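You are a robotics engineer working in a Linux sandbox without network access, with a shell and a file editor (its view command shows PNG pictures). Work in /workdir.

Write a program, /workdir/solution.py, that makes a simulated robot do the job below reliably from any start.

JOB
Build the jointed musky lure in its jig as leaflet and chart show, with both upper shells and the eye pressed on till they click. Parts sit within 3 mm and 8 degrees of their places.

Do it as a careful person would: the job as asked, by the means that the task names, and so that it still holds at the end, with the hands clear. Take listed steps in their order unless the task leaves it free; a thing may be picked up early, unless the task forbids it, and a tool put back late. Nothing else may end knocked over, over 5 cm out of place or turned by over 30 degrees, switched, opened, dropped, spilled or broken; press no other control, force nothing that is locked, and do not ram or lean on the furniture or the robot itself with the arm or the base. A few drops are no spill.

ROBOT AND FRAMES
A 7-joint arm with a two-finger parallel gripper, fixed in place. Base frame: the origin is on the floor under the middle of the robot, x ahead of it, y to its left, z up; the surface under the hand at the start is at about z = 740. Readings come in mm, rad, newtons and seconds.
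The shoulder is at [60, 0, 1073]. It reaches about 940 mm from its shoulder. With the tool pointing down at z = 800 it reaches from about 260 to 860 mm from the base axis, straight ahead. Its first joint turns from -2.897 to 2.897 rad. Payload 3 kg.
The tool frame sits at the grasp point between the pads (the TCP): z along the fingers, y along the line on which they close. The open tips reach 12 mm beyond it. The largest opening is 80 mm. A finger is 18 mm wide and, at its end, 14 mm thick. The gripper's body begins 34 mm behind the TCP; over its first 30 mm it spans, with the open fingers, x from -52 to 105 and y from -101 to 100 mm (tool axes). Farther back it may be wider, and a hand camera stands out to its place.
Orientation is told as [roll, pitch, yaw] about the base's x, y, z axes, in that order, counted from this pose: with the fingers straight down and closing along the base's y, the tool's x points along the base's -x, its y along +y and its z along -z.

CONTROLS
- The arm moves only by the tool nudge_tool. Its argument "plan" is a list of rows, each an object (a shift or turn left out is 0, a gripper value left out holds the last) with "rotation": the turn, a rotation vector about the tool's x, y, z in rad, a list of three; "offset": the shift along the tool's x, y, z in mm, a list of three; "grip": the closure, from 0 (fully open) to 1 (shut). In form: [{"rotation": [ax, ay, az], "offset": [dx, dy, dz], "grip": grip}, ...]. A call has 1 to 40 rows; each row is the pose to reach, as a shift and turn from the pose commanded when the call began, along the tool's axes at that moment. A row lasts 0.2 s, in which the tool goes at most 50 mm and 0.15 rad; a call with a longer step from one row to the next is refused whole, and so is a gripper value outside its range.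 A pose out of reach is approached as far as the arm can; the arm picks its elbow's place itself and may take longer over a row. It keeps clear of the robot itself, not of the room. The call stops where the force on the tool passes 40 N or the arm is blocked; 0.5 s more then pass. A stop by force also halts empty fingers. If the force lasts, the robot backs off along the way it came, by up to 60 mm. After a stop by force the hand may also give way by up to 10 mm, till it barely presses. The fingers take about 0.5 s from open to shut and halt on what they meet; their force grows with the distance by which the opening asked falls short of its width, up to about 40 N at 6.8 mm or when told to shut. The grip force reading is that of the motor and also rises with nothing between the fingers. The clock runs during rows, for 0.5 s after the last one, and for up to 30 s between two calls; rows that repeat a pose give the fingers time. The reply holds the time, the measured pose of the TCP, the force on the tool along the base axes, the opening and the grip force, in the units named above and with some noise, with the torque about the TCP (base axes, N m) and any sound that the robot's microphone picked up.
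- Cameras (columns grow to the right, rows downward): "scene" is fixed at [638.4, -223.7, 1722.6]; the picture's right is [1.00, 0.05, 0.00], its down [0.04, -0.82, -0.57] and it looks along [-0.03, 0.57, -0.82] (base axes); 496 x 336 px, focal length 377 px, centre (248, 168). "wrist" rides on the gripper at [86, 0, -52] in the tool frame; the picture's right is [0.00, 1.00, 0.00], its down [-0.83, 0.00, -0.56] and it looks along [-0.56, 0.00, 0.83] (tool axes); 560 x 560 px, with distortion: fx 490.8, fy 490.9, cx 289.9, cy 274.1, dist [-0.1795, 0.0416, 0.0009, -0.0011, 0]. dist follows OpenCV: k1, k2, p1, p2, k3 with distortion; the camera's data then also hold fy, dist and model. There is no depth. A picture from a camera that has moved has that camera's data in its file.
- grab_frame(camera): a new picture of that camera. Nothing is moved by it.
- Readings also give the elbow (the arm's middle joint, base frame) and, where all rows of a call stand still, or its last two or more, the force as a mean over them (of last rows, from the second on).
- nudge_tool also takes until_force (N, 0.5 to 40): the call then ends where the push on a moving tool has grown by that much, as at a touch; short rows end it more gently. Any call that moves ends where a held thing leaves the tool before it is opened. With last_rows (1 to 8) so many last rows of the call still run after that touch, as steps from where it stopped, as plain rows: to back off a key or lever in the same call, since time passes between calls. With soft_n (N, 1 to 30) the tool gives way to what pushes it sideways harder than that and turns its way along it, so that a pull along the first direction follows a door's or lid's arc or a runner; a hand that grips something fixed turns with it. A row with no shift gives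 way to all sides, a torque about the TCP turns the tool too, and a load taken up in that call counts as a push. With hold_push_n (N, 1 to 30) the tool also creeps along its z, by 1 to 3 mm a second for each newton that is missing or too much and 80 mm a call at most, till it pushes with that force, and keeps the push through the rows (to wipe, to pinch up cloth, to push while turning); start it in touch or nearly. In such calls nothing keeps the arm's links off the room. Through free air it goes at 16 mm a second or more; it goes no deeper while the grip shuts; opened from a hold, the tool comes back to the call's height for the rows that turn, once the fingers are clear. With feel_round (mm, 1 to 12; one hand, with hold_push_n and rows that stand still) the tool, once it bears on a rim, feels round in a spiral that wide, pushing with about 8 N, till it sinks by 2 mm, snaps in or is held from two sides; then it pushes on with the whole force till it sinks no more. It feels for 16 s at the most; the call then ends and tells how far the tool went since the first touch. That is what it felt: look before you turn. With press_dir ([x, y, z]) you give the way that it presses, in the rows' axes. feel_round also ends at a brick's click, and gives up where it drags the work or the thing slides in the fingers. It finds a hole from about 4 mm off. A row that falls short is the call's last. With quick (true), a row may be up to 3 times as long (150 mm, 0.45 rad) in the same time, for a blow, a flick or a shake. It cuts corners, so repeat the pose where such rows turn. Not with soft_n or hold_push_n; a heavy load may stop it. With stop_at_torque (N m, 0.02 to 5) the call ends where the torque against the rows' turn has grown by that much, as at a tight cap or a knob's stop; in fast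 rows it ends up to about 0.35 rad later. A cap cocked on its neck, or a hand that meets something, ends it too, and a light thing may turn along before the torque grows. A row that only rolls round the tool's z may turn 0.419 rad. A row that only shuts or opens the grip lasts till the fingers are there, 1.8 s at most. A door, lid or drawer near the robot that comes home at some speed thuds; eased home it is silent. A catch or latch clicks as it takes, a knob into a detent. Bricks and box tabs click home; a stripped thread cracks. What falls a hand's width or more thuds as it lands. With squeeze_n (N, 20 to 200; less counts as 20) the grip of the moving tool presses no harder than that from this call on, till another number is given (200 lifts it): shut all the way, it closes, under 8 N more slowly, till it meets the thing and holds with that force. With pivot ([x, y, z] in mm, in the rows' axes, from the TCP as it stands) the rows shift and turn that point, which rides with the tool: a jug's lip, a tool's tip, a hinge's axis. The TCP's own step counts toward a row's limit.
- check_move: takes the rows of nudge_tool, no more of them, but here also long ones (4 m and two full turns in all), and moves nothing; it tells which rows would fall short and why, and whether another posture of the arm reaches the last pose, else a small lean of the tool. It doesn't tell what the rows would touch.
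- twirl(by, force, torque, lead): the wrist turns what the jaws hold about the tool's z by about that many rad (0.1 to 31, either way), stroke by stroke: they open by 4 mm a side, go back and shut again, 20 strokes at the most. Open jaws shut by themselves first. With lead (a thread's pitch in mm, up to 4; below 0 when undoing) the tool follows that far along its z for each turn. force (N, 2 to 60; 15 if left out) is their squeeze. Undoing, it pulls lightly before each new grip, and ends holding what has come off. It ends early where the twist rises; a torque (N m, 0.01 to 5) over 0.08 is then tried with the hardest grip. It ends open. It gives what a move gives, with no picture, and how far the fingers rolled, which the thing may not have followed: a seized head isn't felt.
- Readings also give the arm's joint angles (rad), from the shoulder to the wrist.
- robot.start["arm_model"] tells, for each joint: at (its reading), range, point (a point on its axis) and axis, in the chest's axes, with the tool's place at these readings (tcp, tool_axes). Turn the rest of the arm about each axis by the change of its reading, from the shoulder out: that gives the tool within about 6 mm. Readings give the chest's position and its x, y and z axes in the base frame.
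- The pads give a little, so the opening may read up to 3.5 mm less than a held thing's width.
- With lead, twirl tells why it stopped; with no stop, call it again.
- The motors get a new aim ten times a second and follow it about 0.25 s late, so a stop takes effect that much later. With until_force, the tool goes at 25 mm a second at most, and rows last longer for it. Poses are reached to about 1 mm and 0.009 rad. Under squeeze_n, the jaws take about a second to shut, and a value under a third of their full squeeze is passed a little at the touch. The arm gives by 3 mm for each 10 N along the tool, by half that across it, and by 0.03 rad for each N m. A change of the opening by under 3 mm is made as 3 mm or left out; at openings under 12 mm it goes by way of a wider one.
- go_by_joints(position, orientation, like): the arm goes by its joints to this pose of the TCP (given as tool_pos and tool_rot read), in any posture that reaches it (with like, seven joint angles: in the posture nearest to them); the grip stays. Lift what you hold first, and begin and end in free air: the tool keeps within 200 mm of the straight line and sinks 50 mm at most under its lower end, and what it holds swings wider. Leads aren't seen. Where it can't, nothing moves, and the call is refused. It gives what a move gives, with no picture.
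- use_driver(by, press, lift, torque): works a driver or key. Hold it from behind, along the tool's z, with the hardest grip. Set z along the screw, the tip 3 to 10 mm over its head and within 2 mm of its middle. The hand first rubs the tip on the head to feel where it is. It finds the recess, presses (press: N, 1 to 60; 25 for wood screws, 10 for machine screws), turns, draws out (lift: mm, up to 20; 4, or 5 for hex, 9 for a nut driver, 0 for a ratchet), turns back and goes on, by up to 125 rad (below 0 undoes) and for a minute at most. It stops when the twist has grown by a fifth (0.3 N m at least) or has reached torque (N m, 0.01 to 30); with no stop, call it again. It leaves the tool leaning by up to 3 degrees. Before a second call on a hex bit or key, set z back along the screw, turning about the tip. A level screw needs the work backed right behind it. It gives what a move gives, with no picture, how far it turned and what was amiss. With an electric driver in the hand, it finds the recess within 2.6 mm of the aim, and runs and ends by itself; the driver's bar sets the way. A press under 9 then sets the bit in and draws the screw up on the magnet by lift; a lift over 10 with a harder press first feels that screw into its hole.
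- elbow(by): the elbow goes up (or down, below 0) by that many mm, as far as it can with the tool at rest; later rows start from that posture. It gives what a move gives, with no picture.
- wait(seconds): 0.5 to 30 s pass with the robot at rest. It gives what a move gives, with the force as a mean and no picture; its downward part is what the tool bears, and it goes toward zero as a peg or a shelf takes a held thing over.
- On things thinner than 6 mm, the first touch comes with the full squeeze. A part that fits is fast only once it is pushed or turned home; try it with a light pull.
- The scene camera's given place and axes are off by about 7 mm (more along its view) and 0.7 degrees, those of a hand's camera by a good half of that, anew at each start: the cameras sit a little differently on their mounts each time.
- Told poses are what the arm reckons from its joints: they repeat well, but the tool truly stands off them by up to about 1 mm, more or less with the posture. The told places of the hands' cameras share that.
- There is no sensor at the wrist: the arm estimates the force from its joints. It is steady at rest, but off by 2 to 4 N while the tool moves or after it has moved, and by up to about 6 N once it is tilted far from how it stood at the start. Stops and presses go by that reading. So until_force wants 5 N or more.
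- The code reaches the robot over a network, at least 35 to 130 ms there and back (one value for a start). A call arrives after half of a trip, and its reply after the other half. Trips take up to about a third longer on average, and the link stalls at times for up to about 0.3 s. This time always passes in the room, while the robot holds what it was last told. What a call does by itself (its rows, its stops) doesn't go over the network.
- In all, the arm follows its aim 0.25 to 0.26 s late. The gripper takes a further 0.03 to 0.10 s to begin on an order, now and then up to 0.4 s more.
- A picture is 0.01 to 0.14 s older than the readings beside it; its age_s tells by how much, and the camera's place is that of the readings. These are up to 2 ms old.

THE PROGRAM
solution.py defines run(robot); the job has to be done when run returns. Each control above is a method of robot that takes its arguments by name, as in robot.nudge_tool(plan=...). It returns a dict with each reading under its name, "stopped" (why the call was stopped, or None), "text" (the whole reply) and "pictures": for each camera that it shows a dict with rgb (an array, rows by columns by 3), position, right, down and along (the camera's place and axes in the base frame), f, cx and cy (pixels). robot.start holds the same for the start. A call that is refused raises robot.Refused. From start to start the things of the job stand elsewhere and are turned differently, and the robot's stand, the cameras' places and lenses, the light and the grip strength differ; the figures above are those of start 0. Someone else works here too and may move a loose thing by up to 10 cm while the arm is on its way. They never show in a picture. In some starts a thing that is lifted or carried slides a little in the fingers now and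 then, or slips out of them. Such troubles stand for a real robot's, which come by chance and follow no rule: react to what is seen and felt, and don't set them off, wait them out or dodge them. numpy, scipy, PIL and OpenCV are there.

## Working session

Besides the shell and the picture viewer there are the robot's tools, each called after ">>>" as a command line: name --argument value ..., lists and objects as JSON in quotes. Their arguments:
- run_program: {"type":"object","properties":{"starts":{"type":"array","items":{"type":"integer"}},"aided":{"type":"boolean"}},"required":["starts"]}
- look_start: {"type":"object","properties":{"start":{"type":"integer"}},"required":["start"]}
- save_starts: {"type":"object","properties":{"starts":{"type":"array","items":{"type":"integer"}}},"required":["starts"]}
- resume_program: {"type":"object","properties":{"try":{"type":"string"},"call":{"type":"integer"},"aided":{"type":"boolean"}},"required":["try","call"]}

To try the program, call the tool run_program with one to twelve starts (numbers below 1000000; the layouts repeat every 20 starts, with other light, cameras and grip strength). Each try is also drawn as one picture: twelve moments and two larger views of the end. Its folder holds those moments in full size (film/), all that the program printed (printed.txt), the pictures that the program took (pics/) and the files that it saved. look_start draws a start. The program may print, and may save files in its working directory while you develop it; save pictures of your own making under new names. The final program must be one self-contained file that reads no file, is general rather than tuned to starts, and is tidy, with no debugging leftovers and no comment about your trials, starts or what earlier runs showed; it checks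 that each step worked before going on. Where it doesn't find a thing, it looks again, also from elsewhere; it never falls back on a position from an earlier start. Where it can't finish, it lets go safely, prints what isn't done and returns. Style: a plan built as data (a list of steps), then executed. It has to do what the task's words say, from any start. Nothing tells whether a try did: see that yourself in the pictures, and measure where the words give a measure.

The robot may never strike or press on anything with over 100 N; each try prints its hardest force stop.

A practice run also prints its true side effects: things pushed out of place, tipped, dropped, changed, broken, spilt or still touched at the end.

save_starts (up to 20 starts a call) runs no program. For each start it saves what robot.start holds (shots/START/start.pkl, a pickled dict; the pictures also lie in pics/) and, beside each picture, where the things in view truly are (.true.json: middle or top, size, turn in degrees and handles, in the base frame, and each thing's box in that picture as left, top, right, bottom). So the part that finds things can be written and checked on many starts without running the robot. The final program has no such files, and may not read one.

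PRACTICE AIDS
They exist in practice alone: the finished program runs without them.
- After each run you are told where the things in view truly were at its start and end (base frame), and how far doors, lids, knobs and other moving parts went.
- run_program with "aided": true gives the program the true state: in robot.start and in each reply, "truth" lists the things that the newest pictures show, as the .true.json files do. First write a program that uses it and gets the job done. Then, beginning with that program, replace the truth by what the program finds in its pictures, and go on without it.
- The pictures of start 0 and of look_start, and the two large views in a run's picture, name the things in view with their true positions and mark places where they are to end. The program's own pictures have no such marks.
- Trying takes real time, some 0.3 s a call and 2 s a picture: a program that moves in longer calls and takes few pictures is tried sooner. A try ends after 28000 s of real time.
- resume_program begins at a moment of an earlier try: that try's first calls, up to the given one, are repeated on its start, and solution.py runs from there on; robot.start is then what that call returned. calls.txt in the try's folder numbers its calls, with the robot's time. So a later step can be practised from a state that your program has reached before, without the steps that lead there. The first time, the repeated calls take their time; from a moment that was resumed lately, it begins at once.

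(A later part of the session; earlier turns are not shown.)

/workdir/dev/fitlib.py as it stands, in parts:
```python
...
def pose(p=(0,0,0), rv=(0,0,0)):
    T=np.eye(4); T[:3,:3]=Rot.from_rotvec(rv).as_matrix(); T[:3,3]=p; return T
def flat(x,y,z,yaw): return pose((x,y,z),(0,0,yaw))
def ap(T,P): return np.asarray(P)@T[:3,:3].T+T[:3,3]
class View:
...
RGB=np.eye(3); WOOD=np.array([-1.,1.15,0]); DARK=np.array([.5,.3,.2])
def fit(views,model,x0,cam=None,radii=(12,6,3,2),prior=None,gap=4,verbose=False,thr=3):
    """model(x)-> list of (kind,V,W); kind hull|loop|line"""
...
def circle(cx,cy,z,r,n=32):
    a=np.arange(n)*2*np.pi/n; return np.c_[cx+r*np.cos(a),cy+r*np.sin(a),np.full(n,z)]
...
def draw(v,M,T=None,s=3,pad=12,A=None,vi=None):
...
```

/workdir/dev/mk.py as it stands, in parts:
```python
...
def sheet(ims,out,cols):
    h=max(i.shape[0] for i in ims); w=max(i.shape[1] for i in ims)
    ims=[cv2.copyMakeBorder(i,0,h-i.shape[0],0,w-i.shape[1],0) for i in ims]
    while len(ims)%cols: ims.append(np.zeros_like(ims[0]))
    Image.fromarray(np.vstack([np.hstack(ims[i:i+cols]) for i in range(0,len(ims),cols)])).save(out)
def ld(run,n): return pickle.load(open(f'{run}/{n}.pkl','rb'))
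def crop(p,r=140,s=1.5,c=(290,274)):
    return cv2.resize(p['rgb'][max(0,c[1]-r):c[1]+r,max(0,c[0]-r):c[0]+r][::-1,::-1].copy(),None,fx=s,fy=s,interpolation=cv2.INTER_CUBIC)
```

View /workdir/dev/a.png

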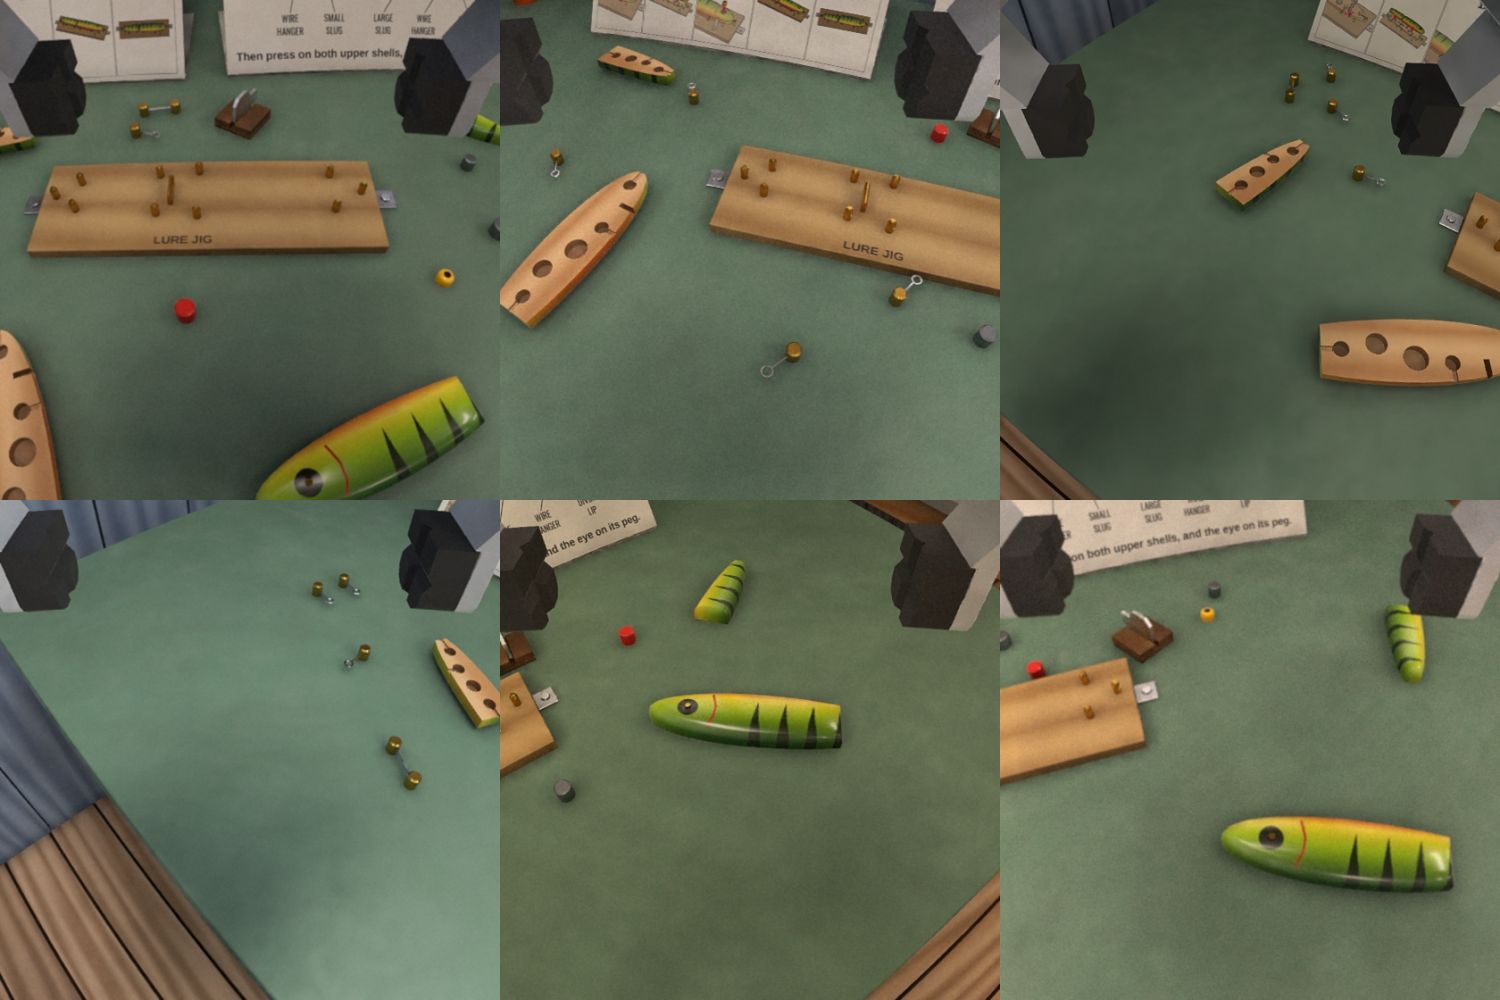

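```bash
cd /workdir; cat > dev/shape3.py <<'E'
import sys; sys.path.insert(0,'dev')
from fitlib import *; from mk import *
R='runs/004_start15'
x=pickle.load(open('dev/cal15.pkl','rb')); C=pose(x[6:9],x[9:12])
def feat(v):
    c=cv2.GaussianBlur(v.rgb.astype(np.float32),(0,0),1)+6; l=np.log(c)
    v.img=100*np.dstack([l[...,0]-l[...,1],l[...,2]-l[...,1],.35*l.mean(2)]).astype(np.float32); return v
def vs(n,idx): return [feat(View(ld(R,f'{n}{k}'),C)) for k in idx]
ims=[]
for n,p,r,idx in[('large_ballast_slug',(511.5,232.3),10,range(5)),('rattle_chamber',(485.5,312.3),8.5,range(5)),('small_ballast_slug',(709.5,351.3),7.5,range(4)),('wire_hanger',(219,529.7),6,range(5))]:
    V=vs(n,idx)
    def model(x): return [('hull',np.vstack([circle(x[0],x[1],740+x[2]+z,rr) for z,rr in[(0,x[3]-x[5]),(x[5],x[3]),(16-x[4],x[3]),(16,x[3]-x[4])]]),RGB)]
    x,A=fit(V,model,[*p,0,r,1.2,1.2],radii=(8,4,3,2),verbose=True,gap=3); print(n,x)
V=vs('glass_eye',range(6))
def model(x): return [('hull',np.vstack([circle(x[0],x[1],740+z,rr) for z,rr in zip([0,1,5,7,9,10.6],x[2:8])]),RGB),('loop',circle(x[0],x[1],740+x[8],x[9]),RGB)]
x0=np.array([712.5,247.3,7.2,7.5,7.5,7.2,6,3.6,10.5,3.6])
x,A=fit(V,model,x0,radii=(8,4,3,2),verbose=True,gap=3,prior=lambda x:(x-x0)[2:]*1.); print('eye',x)
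ims+=[draw(V[i],model(x),s=3) for i in(1,5)]
V=vs('diving_lip',range(1,6))
def model(x):
    T=flat(x[0],x[1],745+x[3],x[2])@pose(rv=(x[4],0,0)); a,b,c,h,t,e=x[5:11]
    prof=[(-24,12),(-24,36-c),(-24+c,36),(b-c,36),(b,36-c)]
    L=[[(u,s*t,z) for u,z in prof[1:]] for s in(1,-1)]+[[(b+1,s*t,h),(e,s*t,h)] for s in(1,-1)]+[[(-24,s*t,12),(-24,s*t,36-c)] for s in(1,-1)]+[[(e,-t,h),(e,t,h)]]
    return [('line',ap(T,np.array(l,float)),RGB) for l in L]
x0=np.array([678.5,441.3,np.radians(19),0,0,-24,10,7,26,2,24])
x,A=fit(V,model,x0,radii=(8,5,3,2),verbose=True,gap=3,prior=lambda x:(x-x0)[5:6]); print('lip',x,np.degrees(x[[2,4]]))
ims+=[draw(V[i],model(x),s=2) for i in(0,1,2,3)]
sheet(ims,'dev/a.png',6)
E
python3 dev/shape3.py
```

```text
Traceback (most recent call last):
  File "/workdir/dev/shape3.py", line 13, in <module>
    x,A=fit(V,model,[*p,0,r,1.2,1.2],radii=(8,4,3,2),verbose=True,gap=3); print(n,x)
        ~~~^^^^^^^^^^^^^^^^^^^^^^^^^^^^^^^^^^^^^^^^^^^^^^^^^^^^^^^^^^^^^
  File "/workdir/dev/fitlib.py", line 82, in fit
    x=least_squares(res,x,loss='cauchy',f_scale=max(.5,r/5),x_scale='jac',max_nfev=12).x
      ~~~~~~~~~~~~~^^^^^^^^^^^^^^^^^^^^^^^^^^^^^^^^^^^^^^^^^^^^^^^^^^^^^^^^^^^^^^^^^^^
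  File "/workdir/dev/fitlib.py", line 81, in res
    return np.concatenate(out+([prior(x)] if prior else []))
           ~~~~~~~~~~~~~~^^^^^^^^^^^^^^^^^^^^^^^^^^^^^^^^^^^
ValueError: need at least one array to concatenate
```

View /workdir/dev/a.png

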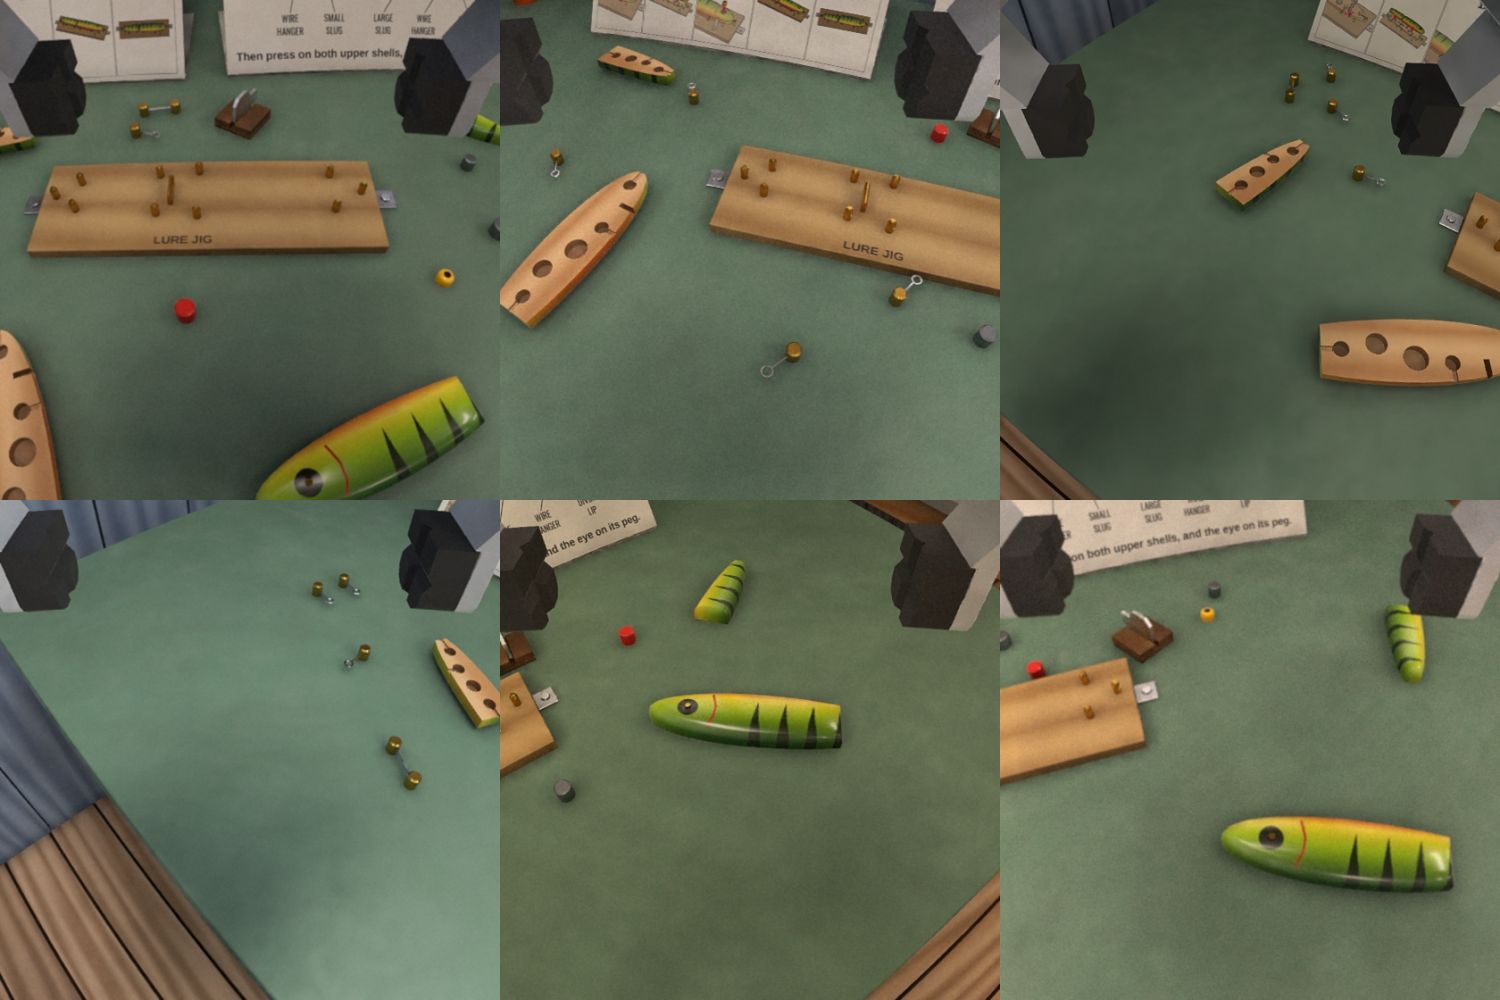

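```bash
cd /workdir; ls; ls dev runs; cat dev/base1.py; cat dev/fitlib.py
```

```text
dev
pics
runs
shots
solution.py
src
start0
dev:
a.png
b.png
base0.py
base1.py
c.png
cal1.py
cal15.pkl
cal2.py
fitlib.py
geo.py
m0.png
m12.png
m18.png
m6.png
mk.py
mont.py
s0.png
shape1.py
shape2.py
shape3.py
t.py

runs:
002_start0
003_start15
004_start15
005_start15
006_start0
006_start1
006_start2
006_start3
006_start4
006_start5
006_start6
006_start7
006_start8
006_start9
import numpy as np, cv2, json, pickle
from scipy.spatial.transform import Rotation as Rot
np.set_printoptions(suppress=True,precision=4,linewidth=200)
R0 = np.diag([-1.0, 1.0, -1.0])
def rpy2R(rpy): return Rot.from_euler('xyz', rpy).as_matrix() @ R0
def R2rpy(R): return Rot.from_matrix(R @ R0.T).as_euler('xyz')
def Rz(a): return Rot.from_euler('z', a).as_matrix()
def down(yaw, tilt=0.0):
    return Rz(yaw) @ Rot.from_euler('y', tilt).as_matrix() @ R0
CAM=np.array([86.6,0,-52.3]); ALONG=np.array([-0.5622,0,0.827])
class Arm:
    def __init__(s, robot):
        s.r=robot; s.last=robot.start; s.sync(); s.grip=0.0; s.n=0
    def sync(s):
        s.p=np.array(s.last['tool_pos'],float); s.R=rpy2R(s.last['tool_rot'])
    def rows(s, way, step=40., turn=0.13):
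        out=[]; p0,Ra=s.p,s.R
        for p1,Rb in way:
            p1=np.array(p1,float)
            ea,eb=R2rpy(Ra),R2rpy(Rb)
            for e in (ea,eb): e[2]=(e[2]-1.4+np.pi)%(2*np.pi)+1.4-np.pi
            n=max(1,int(np.ceil(max(np.linalg.norm(p1-p0)/step,np.linalg.norm(eb-ea)/turn))))
            for i in range(1,n+1):
                out.append((p0+(p1-p0)*i/n, rpy2R(ea+(eb-ea)*i/n)))
            p0,Ra=p1,Rb
        return out
    def go(s, way, grip=None, step=40., turn=0.13, **kw):
        rows=s.rows(way,step,turn)
        if grip is not None: s.grip=grip
        for k in range(0,len(rows),20):
            ch=rows[k:k+20]
            plan=[dict(offset=(s.R.T@(p-s.p)).tolist(),rotation=Rot.from_matrix(s.R.T@R).as_rotvec().tolist(),grip=s.grip) for p,R in ch]
            s.last=s.r.nudge_tool(plan=plan,**kw)
            s.p,s.R=ch[-1]
            if s.last['stopped'] or np.linalg.norm(s.p-s.last['tool_pos'])>8 or Rot.from_matrix(rpy2R(s.last['tool_rot'])@s.R.T).magnitude()>.04:
                print('STOP',s.last['stopped'],repr(s.last['text'])); s.sync(); break
        return s.last
    def jgo(s,p,R,like=None):
        kw={} if like is None else dict(like=list(like))
        s.last=s.r.go_by_joints(position=list(map(float,p)),orientation=R2rpy(R).tolist(),**kw); s.p=np.array(p,float); s.R=R
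    def report(s,tag=''):
        L=s.last
        print(tag,'t',L['clock'],'cmd',s.p.round(1),'err',(np.array(L['tool_pos'])-s.p).round(1),'rerr',Rot.from_matrix(rpy2R(L['tool_rot'])@s.R.T).as_rotvec().round(3),'F',L['ft_force'],'w',L['gripper_width'],L['grip_force'],'q',np.round(L['joint angles'],2))
    def snap(s,n):
        p=dict(s.r.grab_frame(camera='wrist')['pictures']['wrist']); p['tool_pos']=s.last['tool_pos']; p['tool_rot']=s.last['tool_rot']; p['q']=s.last['joint angles']; p['cmd']=(s.p,s.R); p['w']=s.last['gripper_width']
        pickle.dump(p,open(f'{n}.pkl','wb')); s.report(n); return p
    def view(s,target,yaw,tilt,dist):
        R=down(yaw,tilt)
        return np.array(target,float)-R@(CAM+ALONG*dist),R
import numpy as np, cv2, pickle
from scipy.spatial.transform import Rotation as Rot
from scipy.optimize import least_squares
np.set_printoptions(suppress=True,precision=3,linewidth=200)
def pose(p=(0,0,0), rv=(0,0,0)):
    T=np.eye(4); T[:3,:3]=Rot.from_rotvec(rv).as_matrix(); T[:3,3]=p; return T
def flat(x,y,z,yaw): return pose((x,y,z),(0,0,yaw))
def ap(T,P): return np.asarray(P)@T[:3,:3].T+T[:3,3]
class View:
    def __init__(s,pic,corr=None):
        s.pic=pic; s.rgb=pic['rgb']; s.img=cv2.GaussianBlur(pic['rgb'].astype(np.float32),(0,0),0.7)
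        A=np.array([pic['right'],pic['down'],pic['along']],float).T
        u,_,vt=np.linalg.svd(A); s.told=np.eye(4); s.told[:3,:3]=u@vt; s.told[:3,3]=pic['position']
        s.T=s.told if corr is None else s.told@corr
        s.f=np.array([pic['f'],pic.get('fy',pic['f'])]); s.c=np.array([pic['cx'],pic['cy']]); s.k=np.array(pic.get('dist',[0]*5),float)
    def norm(s,P,T=None):
        T=s.T if T is None else T
        C=(np.asarray(P,float)-T[:3,3])@T[:3,:3]
        return C[...,:2]/np.maximum(C[...,2:],1)
    def pix(s,n):
        x,y=n[...,0],n[...,1]; r=np.minimum(x*x+y*y,1.5); k=s.k
        g=1+k[0]*r+k[1]*r*r
        return np.stack([x*g+2*k[2]*x*y+k[3]*(r+2*x*x),y*g+k[2]*(r+2*y*y)+2*k[3]*x*y],-1)*s.f+s.c
    def project(s,P,T=None): return s.pix(s.norm(P,T))
    def plane(s,px,z):
        px=np.asarray(px,float); n=(px-s.c)/s.f
        for _ in range(12): n=n+(px-s.pix(n))/s.f
        d=np.concatenate([n,np.ones_like(n[...,:1])],-1)@s.T[:3,:3].T
        return s.T[:3,3]+d*((z-s.T[2,3])/d[...,2:])
    def sample(s,px,img=None):
        px=np.asarray(px,np.float32)
        return cv2.remap(s.img if img is None else img,px[...,0].copy(),px[...,1].copy(),cv2.INTER_LINEAR,borderMode=cv2.BORDER_REPLICATE)
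    def ortho(s,T,xr,yr,res,z=0):
        X,Y=np.meshgrid(np.arange(xr[0],xr[1],res),np.arange(yr[1],yr[0],-res))
        return s.sample(s.project(ap(T,np.stack([X,Y,np.full_like(X,z)],-1))),s.rgb)
def hull_samples(v,V,T,gap=4):
    n=v.norm(V,T); h=cv2.convexHull((n*1000).astype(np.float32),returnPoints=False).ravel()
    return chain_samples(v,V,T,np.r_[h,h[0]],gap)
def chain_samples(v,V,T,h,gap=4):
    n=v.norm(V,T)*v.f; L=np.r_[0,np.cumsum(np.linalg.norm(np.diff(n[h],axis=0),axis=1))]
    if L[-1]>20000: gap=L[-1]/5000
    s=np.arange(gap/2,L[-1],gap); i=np.searchsorted(L,s)-1
    return h[i],h[i+1],((s-L[i])/(L[i+1]-L[i]))[:,None]
def finger_free(px): return ~((px[:,1]>380)&((px[:,0]<145)|(px[:,0]>455)))&(px>6).all(1)&(px<553).all(1)
def search(v,px,nrm,r,W):
    s=np.arange(-r-1,r+1.01,.5); t=nrm[:,::-1]*[1,-1]
    prof=sum(v.sample(px[:,None]+nrm[:,None]*s[None,:,None]+t[:,None]*k) for k in(-1.2,0,1.2))/3
    g=(prof[:,4:]-prof[:,:-4])@W
    g=np.linalg.norm(g,axis=2) if g.ndim==3 else g
    s=s[2:-2]; sc=g*np.exp(-.5*(s/(r*1.0))**2)
    pk=np.zeros_like(g,bool); pk[:,1:-1]=(g[:,1:-1]>=g[:,:-2])&(g[:,1:-1]>=g[:,2:])
    i=np.clip(np.argmax(sc*pk,1),1,len(s)-2); k=np.arange(len(g))
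    a,b,c=g[k,i-1],g[k,i],g[k,i+1]
    d=s[i]+.25*np.clip((a-c)/np.minimum(a-2*b+c,-1e-6),-1,1)
    return d,b*pk[k,i]
RGB=np.eye(3); WOOD=np.array([-1.,1.15,0]); DARK=np.array([.5,.3,.2])
def fit(views,model,x0,cam=None,radii=(12,6,3,2),prior=None,gap=4,verbose=False,thr=3):
    """model(x)-> list of (kind,V,W); kind hull|loop|line"""
    x=np.array(x0,float); cam=cam or (lambda x,i,v:v.T)
    for r in radii:
        A=[]; M=model(x)
        for vi,v in enumerate(views):
            T=cam(x,vi,v)
            for mi,m in enumerate(M):
                kind,V,W=m[:3]
                a,b,f=hull_samples(v,V,T,gap) if kind=='hull' else chain_samples(v,V,T,np.arange(len(V)+(kind=='loop'))%len(V),gap)
                P=V[a]*(1-f)+V[b]*f; px=v.project(P,T); t=v.project(P+.01*(V[b]-V[a]),T)-px
                t/=np.linalg.norm(t,axis=1,keepdims=True)+1e-12; nrm=t[:,::-1]*[1,-1]
                if kind!='line' and len(V)>2:
                    sg=np.sign(np.sum(nrm*(px-px.mean(0)))); nrm=nrm*sg
                ok=finger_free(px)
                if len(m)>3: ok&=m[3](P,T,px,nrm)
                if ok.sum()<2: continue
                a,b,f,px,nrm=a[ok],b[ok],f[ok],px[ok],nrm[ok]
                d,g=search(v,px,nrm,r,W); k=g>thr
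                A.append((vi,mi,a[k],b[k],f[k],px[k]+nrm[k]*d[k,None],nrm[k]))
        def res(x,split=False):
            M=model(x); Ts=[cam(x,i,v) for i,v in enumerate(views)]
            out=[np.sum((views[vi].project(M[mi][1][a]*(1-f)+M[mi][1][b]*f,Ts[vi])-q)*n,1) for vi,mi,a,b,f,q,n in A]
            if split: return out
            return np.concatenate(out+([prior(x)] if prior else []))
        x=least_squares(res,x,loss='cauchy',f_scale=max(.5,r/5),x_scale='jac',max_nfev=12).x
    out=res(x,True); al=np.concatenate(out)
    if verbose: print('n',len(al),'med',np.median(abs(al)).round(3),'per view',[np.median(abs(np.concatenate([o for o,a in zip(out,A) if a[0]==i]+[[0]]))).round(2).item() for i in range(len(views))])
    return x,A
def circle(cx,cy,z,r,n=32):
    a=np.arange(n)*2*np.pi/n; return np.c_[cx+r*np.cos(a),cy+r*np.sin(a),np.full(n,z)]
def box(x0,x1,y0,y1,z0,z1): return np.array([[x,y,z] for x in(x0,x1) for y in(y0,y1) for z in(z0,z1)],float)
def draw(v,M,T=None,s=3,pad=12,A=None,vi=None):
    T=v.T if T is None else T
    im=cv2.resize(v.rgb,None,fx=s,fy=s,interpolation=cv2.INTER_CUBIC); al=[]
    for m in M:
        kind,V=m[:2]
        a,b,f=hull_samples(v,V,T,2) if kind=='hull' else chain_samples(v,V,T,np.arange(len(V)+(kind=='loop'))%len(V),2)
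        px=v.project(V[a]*(1-f)+V[b]*f,T); al.append(px)
        for p in ((px+.5)*s-.5).round().astype(int): cv2.circle(im,tuple(map(int,p)),0,(0,255,255),-1)
    al=np.vstack(al); lo=np.clip(al.min(0)-pad,0,559).astype(int)*s; hi=np.clip(al.max(0)+pad,0,559).astype(int)*s
    return im[lo[1]:hi[1],lo[0]:hi[0]][::-1,::-1].copy()
```

View /workdir/start0/pics/000_scene.png

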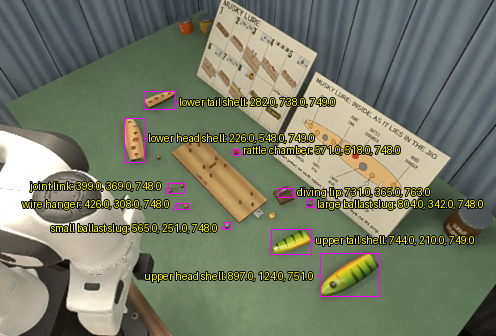

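```bash
cd /workdir; cat dev/mk.py; cat solution.py; ls runs/004_start15 runs/006_start0 shots/0 shots/0/pics; python -c "
import pickle
t=pickle.load(open('runs/006_start0/truth.pkl','rb'))
print(type(t))
import pprint
pprint.pprint(t if not isinstance(t,dict) else {k:v for k,v in list(t.items())[:3]},width=220)
" | cut -c1-260 | head -60
```

```text
import pickle,cv2,numpy as np,sys
from PIL import Image
def sheet(ims,out,cols):
    h=max(i.shape[0] for i in ims); w=max(i.shape[1] for i in ims)
    ims=[cv2.copyMakeBorder(i,0,h-i.shape[0],0,w-i.shape[1],0) for i in ims]
    while len(ims)%cols: ims.append(np.zeros_like(ims[0]))
    Image.fromarray(np.vstack([np.hstack(ims[i:i+cols]) for i in range(0,len(ims),cols)])).save(out)
def ld(run,n): return pickle.load(open(f'{run}/{n}.pkl','rb'))
def crop(p,r=140,s=1.5,c=(290,274)):
    return cv2.resize(p['rgb'][max(0,c[1]-r):c[1]+r,max(0,c[0]-r):c[0]+r][::-1,::-1].copy(),None,fx=s,fy=s,interpolation=cv2.INTER_CUBIC)
import numpy as np, cv2, json, pickle
from scipy.spatial.transform import Rotation as Rot
np.set_printoptions(suppress=True,precision=4,linewidth=200)
R0 = np.diag([-1.0, 1.0, -1.0])
def rpy2R(rpy): return Rot.from_euler('xyz', rpy).as_matrix() @ R0
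def R2rpy(R): return Rot.from_matrix(R @ R0.T).as_euler('xyz')
def Rz(a): return Rot.from_euler('z', a).as_matrix()
def down(yaw, tilt=0.0):
    return Rz(yaw) @ Rot.from_euler('y', tilt).as_matrix() @ R0
CAM=np.array([86.6,0,-52.3]); ALONG=np.array([-0.5622,0,0.827])
class Arm:
    def __init__(s, robot):
        s.r=robot; s.last=robot.start; s.sync(); s.grip=0.0; s.n=0
    def sync(s):
        s.p=np.array(s.last['tool_pos'],float); s.R=rpy2R(s.last['tool_rot'])
    def rows(s, way, step=40., turn=0.13):
        out=[]; p0,Ra=s.p,s.R
        for p1,Rb in way:
            p1=np.array(p1,float)
            ea,eb=R2rpy(Ra),R2rpy(Rb)
            for e in (ea,eb): e[2]=(e[2]-1.4+np.pi)%(2*np.pi)+1.4-np.pi
            n=max(1,int(np.ceil(max(np.linalg.norm(p1-p0)/step,np.linalg.norm(eb-ea)/turn))))
            for i in range(1,n+1):
                out.append((p0+(p1-p0)*i/n, rpy2R(ea+(eb-ea)*i/n)))
            p0,Ra=p1,Rb
        return out
    def go(s, way, grip=None, step=40., turn=0.13, **kw):
        rows=s.rows(way,step,turn)
        if grip is not None: s.grip=grip
        for k in range(0,len(rows),20):
            ch=rows[k:k+20]
            plan=[dict(offset=(s.R.T@(p-s.p)).tolist(),rotation=Rot.from_matrix(s.R.T@R).as_rotvec().tolist(),grip=s.grip) for p,R in ch]
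            s.last=s.r.nudge_tool(plan=plan,**kw)
            s.p,s.R=ch[-1]
            if s.last['stopped'] or np.linalg.norm(s.p-s.last['tool_pos'])>8 or Rot.from_matrix(rpy2R(s.last['tool_rot'])@s.R.T).magnitude()>.04:
                print('STOP',s.last['stopped'],repr(s.last['text'])); s.sync(); break
        return s.last
    def jgo(s,p,R,like=None):
        kw={} if like is None else dict(like=list(like))
        s.last=s.r.go_by_joints(position=list(map(float,p)),orientation=R2rpy(R).tolist(),**kw); s.p=np.array(p,float); s.R=R
    def report(s,tag=''):
        L=s.last
        print(tag,'t',L['clock'],'cmd',s.p.round(1),'err',(np.array(L['tool_pos'])-s.p).round(1),'rerr',Rot.from_matrix(rpy2R(L['tool_rot'])@s.R.T).as_rotvec().round(3),'F',L['ft_force'],'w',L['gripper_width'],L['grip_force'],'q',np.round(L['joint angles'],2))
    def snap(s,n):
        p=dict(s.r.grab_frame(camera='wrist')['pictures']['wrist']); p['tool_pos']=s.last['tool_pos']; p['tool_rot']=s.last['tool_rot']; p['q']=s.last['joint angles']; p['cmd']=(s.p,s.R); p['w']=s.last['gripper_width']
        pickle.dump(p,open(f'{n}.pkl','wb')); s.report(n); return p
    def view(s,target,yaw,tilt,dist):
        R=down(yaw,tilt)
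        return np.array(target,float)-R@(CAM+ALONG*dist),R
def run(robot):
    a=Arm(robot)
    s=robot.start['pictures']['scene']; c=s['position']+s['along']*(740-s['position'][2])/s['along'][2]
    az0=np.arctan2(c[1],c[0]-60); print(c,np.degrees(az0))
    T={}
    for k,d in enumerate(np.radians(np.linspace(-51,51,7))):
        az=np.radians(44)+d
        a.go([([60+430*np.cos(az),430*np.sin(az),1015],down(az))])
        L=robot.grab_frame(camera='wrist'); pickle.dump(L['pictures']['wrist'],open(f'scan{k}.pkl','wb'))
        for t in L['truth']: T[(t['name'],tuple(t['centre']))]=t
    pickle.dump(list(T.values()),open('truth.pkl','wb'))
runs/004_start15:
calls.txt
diving_lip0.pkl
diving_lip1.pkl
diving_lip2.pkl
diving_lip3.pkl
diving_lip4.pkl
diving_lip5.pkl
film
film.png
glass_eye0.pkl
glass_eye1.pkl
glass_eye2.pkl
glass_eye3.pkl
glass_eye4.pkl
glass_eye5.pkl
grip0.25.pkl
grip0.5.pkl
grip0.75.pkl
grip0.9.pkl
grip0.pkl
grip1.0.pkl
jig0.pkl
jig1.pkl
jig10.pkl
jig11.pkl
jig12.pkl
jig13.pkl
jig14.pkl
jig15.pkl
jig16.pkl
jig2.pkl
jig3.pkl
jig4.pkl
jig5.pkl
jig6.pkl
jig7.pkl
jig8.pkl
jig9.pkl
joint_link0.pkl
joint_link1.pkl
joint_link2.pkl
joint_link3.pkl
joint_link4.pkl
joint_link5.pkl
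large_ballast_slug0.pkl
large_ballast_slug1.pkl
large_ballast_slug2.pkl
large_ballast_slug3.pkl
large_ballast_slug4.pkl
lower_head_shell0.pkl
lower_head_shell1.pkl
lower_head_shell2.pkl
lower_head_shell3.pkl
lower_head_shell4.pkl
pics
printed.txt
rattle_chamber0.pkl
rattle_chamber1.pkl
rattle_chamber2.pkl
rattle_chamber3.pkl
rattle_chamber4.pkl
small_ballast_slug0.pkl
small_ballast_slug1.pkl
small_ballast_slug2.pkl
small_ballast_slug3.pkl
solution.py
upper_head_shell0.pkl
upper_head_shell1.pkl
upper_head_shell2.pkl
upper_head_shell3.pkl
upper_head_shell4.pkl
upper_tail_shell0.pkl
upper_tail_shell1.pkl
upper_tail_shell2.pkl
upper_tail_shell3.pkl
upper_tail_shell4.pkl
wire_hanger0.pkl
wire_hanger1.pkl
wire_hanger2.pkl
wire_hanger3.pkl
wire_hanger4.pkl

runs/006_start0:
calls.txt
film
film.png
pics
printed.txt
scan0.pkl
scan1.pkl
scan2.pkl
scan3.pkl
scan4.pkl
scan5.pkl
scan6.pkl
solution.py
truth.pkl

shots/0:
pics
start.pkl

shots/0/pics:
000_scene.json
000_scene.png
000_scene.true.json
000_wrist.json
000_wrist.png
000_wrist.true.json
<class 'list'>
[{'centre': [226.0, 548.0, 749.0], 'foot_top_z': [740.0, 758.0], 'name': 'lower head shell', 'size': [180.0, 54.0, 18.0], 'tilt': 0, 'yaw': 112.0},
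 {'centre': [282.0, 738.0, 749.0], 'foot_top_z': [740.0, 758.0], 'name': 'lower tail shell', 'size': [110.0, 41.0, 18.0], 'tilt': 0, 'yaw': -143.0},
 {'centre': [426.0, 308.0, 748.0], 'foot_top_z': [740.0, 756.0], 'name': 'wire hanger', 'size': [37.0, 12.0, 16.0], 'tilt': 0, 'yaw': -179.0},
 {'centre': [399.0, 369.0, 748.0], 'foot_top_z': [740.0, 756.0], 'name': 'joint link', 'size': [50.0, 12.0, 16.0], 'tilt': 0, 'yaw': 31.0},
 {'centre': [804.0, 342.0, 748.0], 'foot_top_z': [740.0, 756.0], 'name': 'large ballast slug', 'size': [20.0, 20.0, 16.0], 'tilt': 0, 'yaw': -142.0},
 {'centre': [565.0, 251.0, 748.0], 'foot_top_z': [740.0, 756.0], 'name': 'small ballast slug', 'size': [15.0, 15.0, 16.0], 'tilt': 0, 'yaw': 121.0},
 {'centre': [571.0, 518.0, 748.0], 'foot_top_z': [740.0, 756.0], 'name': 'rattle chamber', 'size': [17.0, 17.0, 16.0], 'tilt': 0, 'yaw': -151.0},
 {'centre': [731.0, 365.0, 763.0], 'foot_top_z': [745.0, 781.0], 'name': 'diving lip', 'size': [4.0, 48.0, 36.0], 'tilt': 0, 'yaw': -62.0},
 {'centre': [897.0, 124.0, 751.0], 'foot_top_z': [740.0, 762.0], 'name': 'upper head shell', 'size': [180.0, 54.0, 22.0], 'tilt': 0, 'yaw': -146.0},
 {'centre': [744.0, 210.0, 749.0], 'foot_top_z': [740.0, 758.0], 'name': 'upper tail shell', 'size': [110.0, 41.0, 18.0], 'tilt': 0, 'yaw': 29.0},
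 {'centre': [693.0, 294.0, 745.0], 'foot_top_z': [740.0, 751.0], 'name': 'glass eye', 'size': [15.0, 15.0, 11.0], 'tilt': 0, 'yaw': 48.0},
 {'centre': [727.0, 363.0, 747.0], 'foot_top_z': [740.0, 754.0], 'name': 'slotted block', 'size': [48.0, 48.0, 14.0], 'tilt': 0, 'yaw': -62.0},
 {'centre': [462.0, 592.0, 748.0], 'foot_top_z': [740.0, 756.0], 'name': 'wire hanger', 'size': [37.0, 12.0, 16.0], 'tilt': 0, 'yaw': 138.0},
 {'centre': [321.0, 469.0, 748.0], 'foot_top_z': [740.0, 756.0], 'name': 'wire hanger', 'size': [37.0, 12.0, 16.0], 'tilt': 0, 'yaw': -102.0},
 {'centre': [440.0, 723.0, 748.0], 'foot_top_z': [740.0, 756.0], 'name': 'wire hanger', 'size': [37.0, 12.0, 16.0], 'tilt': 0, 'yaw': -25.0}]
```

```bash
cd /workdir; rm -f dev/a.png dev/b.png; python -c "
import sys; sys.path.insert(0,'dev')
from mk import *
sheet([ld('runs/006_start0',f'scan{k}')['rgb'][::-1,::-1].copy() for k in (5,4,3,2,1,0)],'dev/a.png',3)
r='runs/004_start15'
ims=[crop(ld(r,n),110,1.8) for n in ['wire_hanger0','wire_hanger3','joint_link0','large_ballast_slug0','small_ballast_slug0','rattle_chamber0','glass_eye0','glass_eye3','diving_lip0','diving_lip2','diving_lip4','upper_head_shell0']]
sheet(ims,'dev/b.png',4)
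"; cat runs/004_start15/solution.py | tail -40
```

```text
        return np.array(target,float)-R@(CAM+ALONG*dist),R
def run(robot):
    a=Arm(robot)
    y=np.radians(45)
    a.go([([400,330,1050],down(y))])
    T=robot.grab_frame(camera='scene')['truth']
    snap=a.snap
    for i in range(4):
        a.last=robot.wait(seconds=0.5); a.report('wait')
        p=robot.grab_frame(camera='wrist')['pictures']['wrist']; print(p['position'],p['along'],p['right'])
    for i,d in enumerate([.5,.5,.5,.5,-.5,-.5,-.5,-.5]):
        a.go([(a.p+[d,0,0],a.R)]); a.report('small')
        p=robot.grab_frame(camera='wrist')['pictures']['wrist']; print(p['position'],p['along'],p['right'])
    for g in (.25,.5,.75,.9,1.0,0):
        a.go([(a.p,a.R)],grip=g); snap(f'grip{g}')
    J=np.array([527,442,750.]); u=np.array([0.6,-0.8,0])
    k=0
    for du,yy,tl,d in [(0,45,0,330),(0,45,.5,330),(0,135,0.2,330),(0,-45,0.2,330),(0,225,0,250),(-100,225,0,170),(0,225,0,170),(100,225,0,170),(100,135,0,170),(0,135,0,170),(-100,135,0,170),(-110,45,0,150),(0,45,0,150),(110,45,0,150),(110,45,.55,170),(0,45,.55,170),(-110,45,.55,170)]:
        a.go([a.view(J+u*du,np.radians(yy),tl,d)]); snap(f'jig{k}'); k+=1
    seen=set()
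    for t in T:
        n=t['name'].replace(' ','_')
        if n in seen or n in ('leaflet','lure_chart','slotted_block'): continue
        if n=='wire_hanger' and t['centre'][0]>300: continue
        seen.add(n); print(t)
        c=np.array(t['centre']); big='shell' in n
        az=np.degrees(np.arctan2(c[1],c[0]-60))
        d=(200 if 'head' in n else 160) if big else 135
        views=[(45,.55,d+20),(45,0,d),(-5,0,d),(95,0,d)]
        if c[0]+c[1]<1000: views=[(az,.55,d+20),(az-90,0,d),(az,0,d),(az+90,0,d),(az+180,0,d)]
        if n in('diving_lip','joint_link'): views+=[(45,-.3,170),(15,-.3,170)]
        if n in('glass_eye',): views+=[(45,-.3,170)]
        for k,(yy,tl,dd) in enumerate(views):
            p,R=a.view(c,np.radians(yy),tl,dd)
            if k==0:
                a.go([(np.r_[a.p[:2],900],a.R)])
                a.jgo([.8*p[0],.8*p[1],900],down(np.radians(az)),like=[np.radians(az),.3,0,2,0,.8,0]); a.report('jgo')
                a.go([(p,R)])
            else: a.go([(p,R)])
            snap(f'{n}{k}')
```

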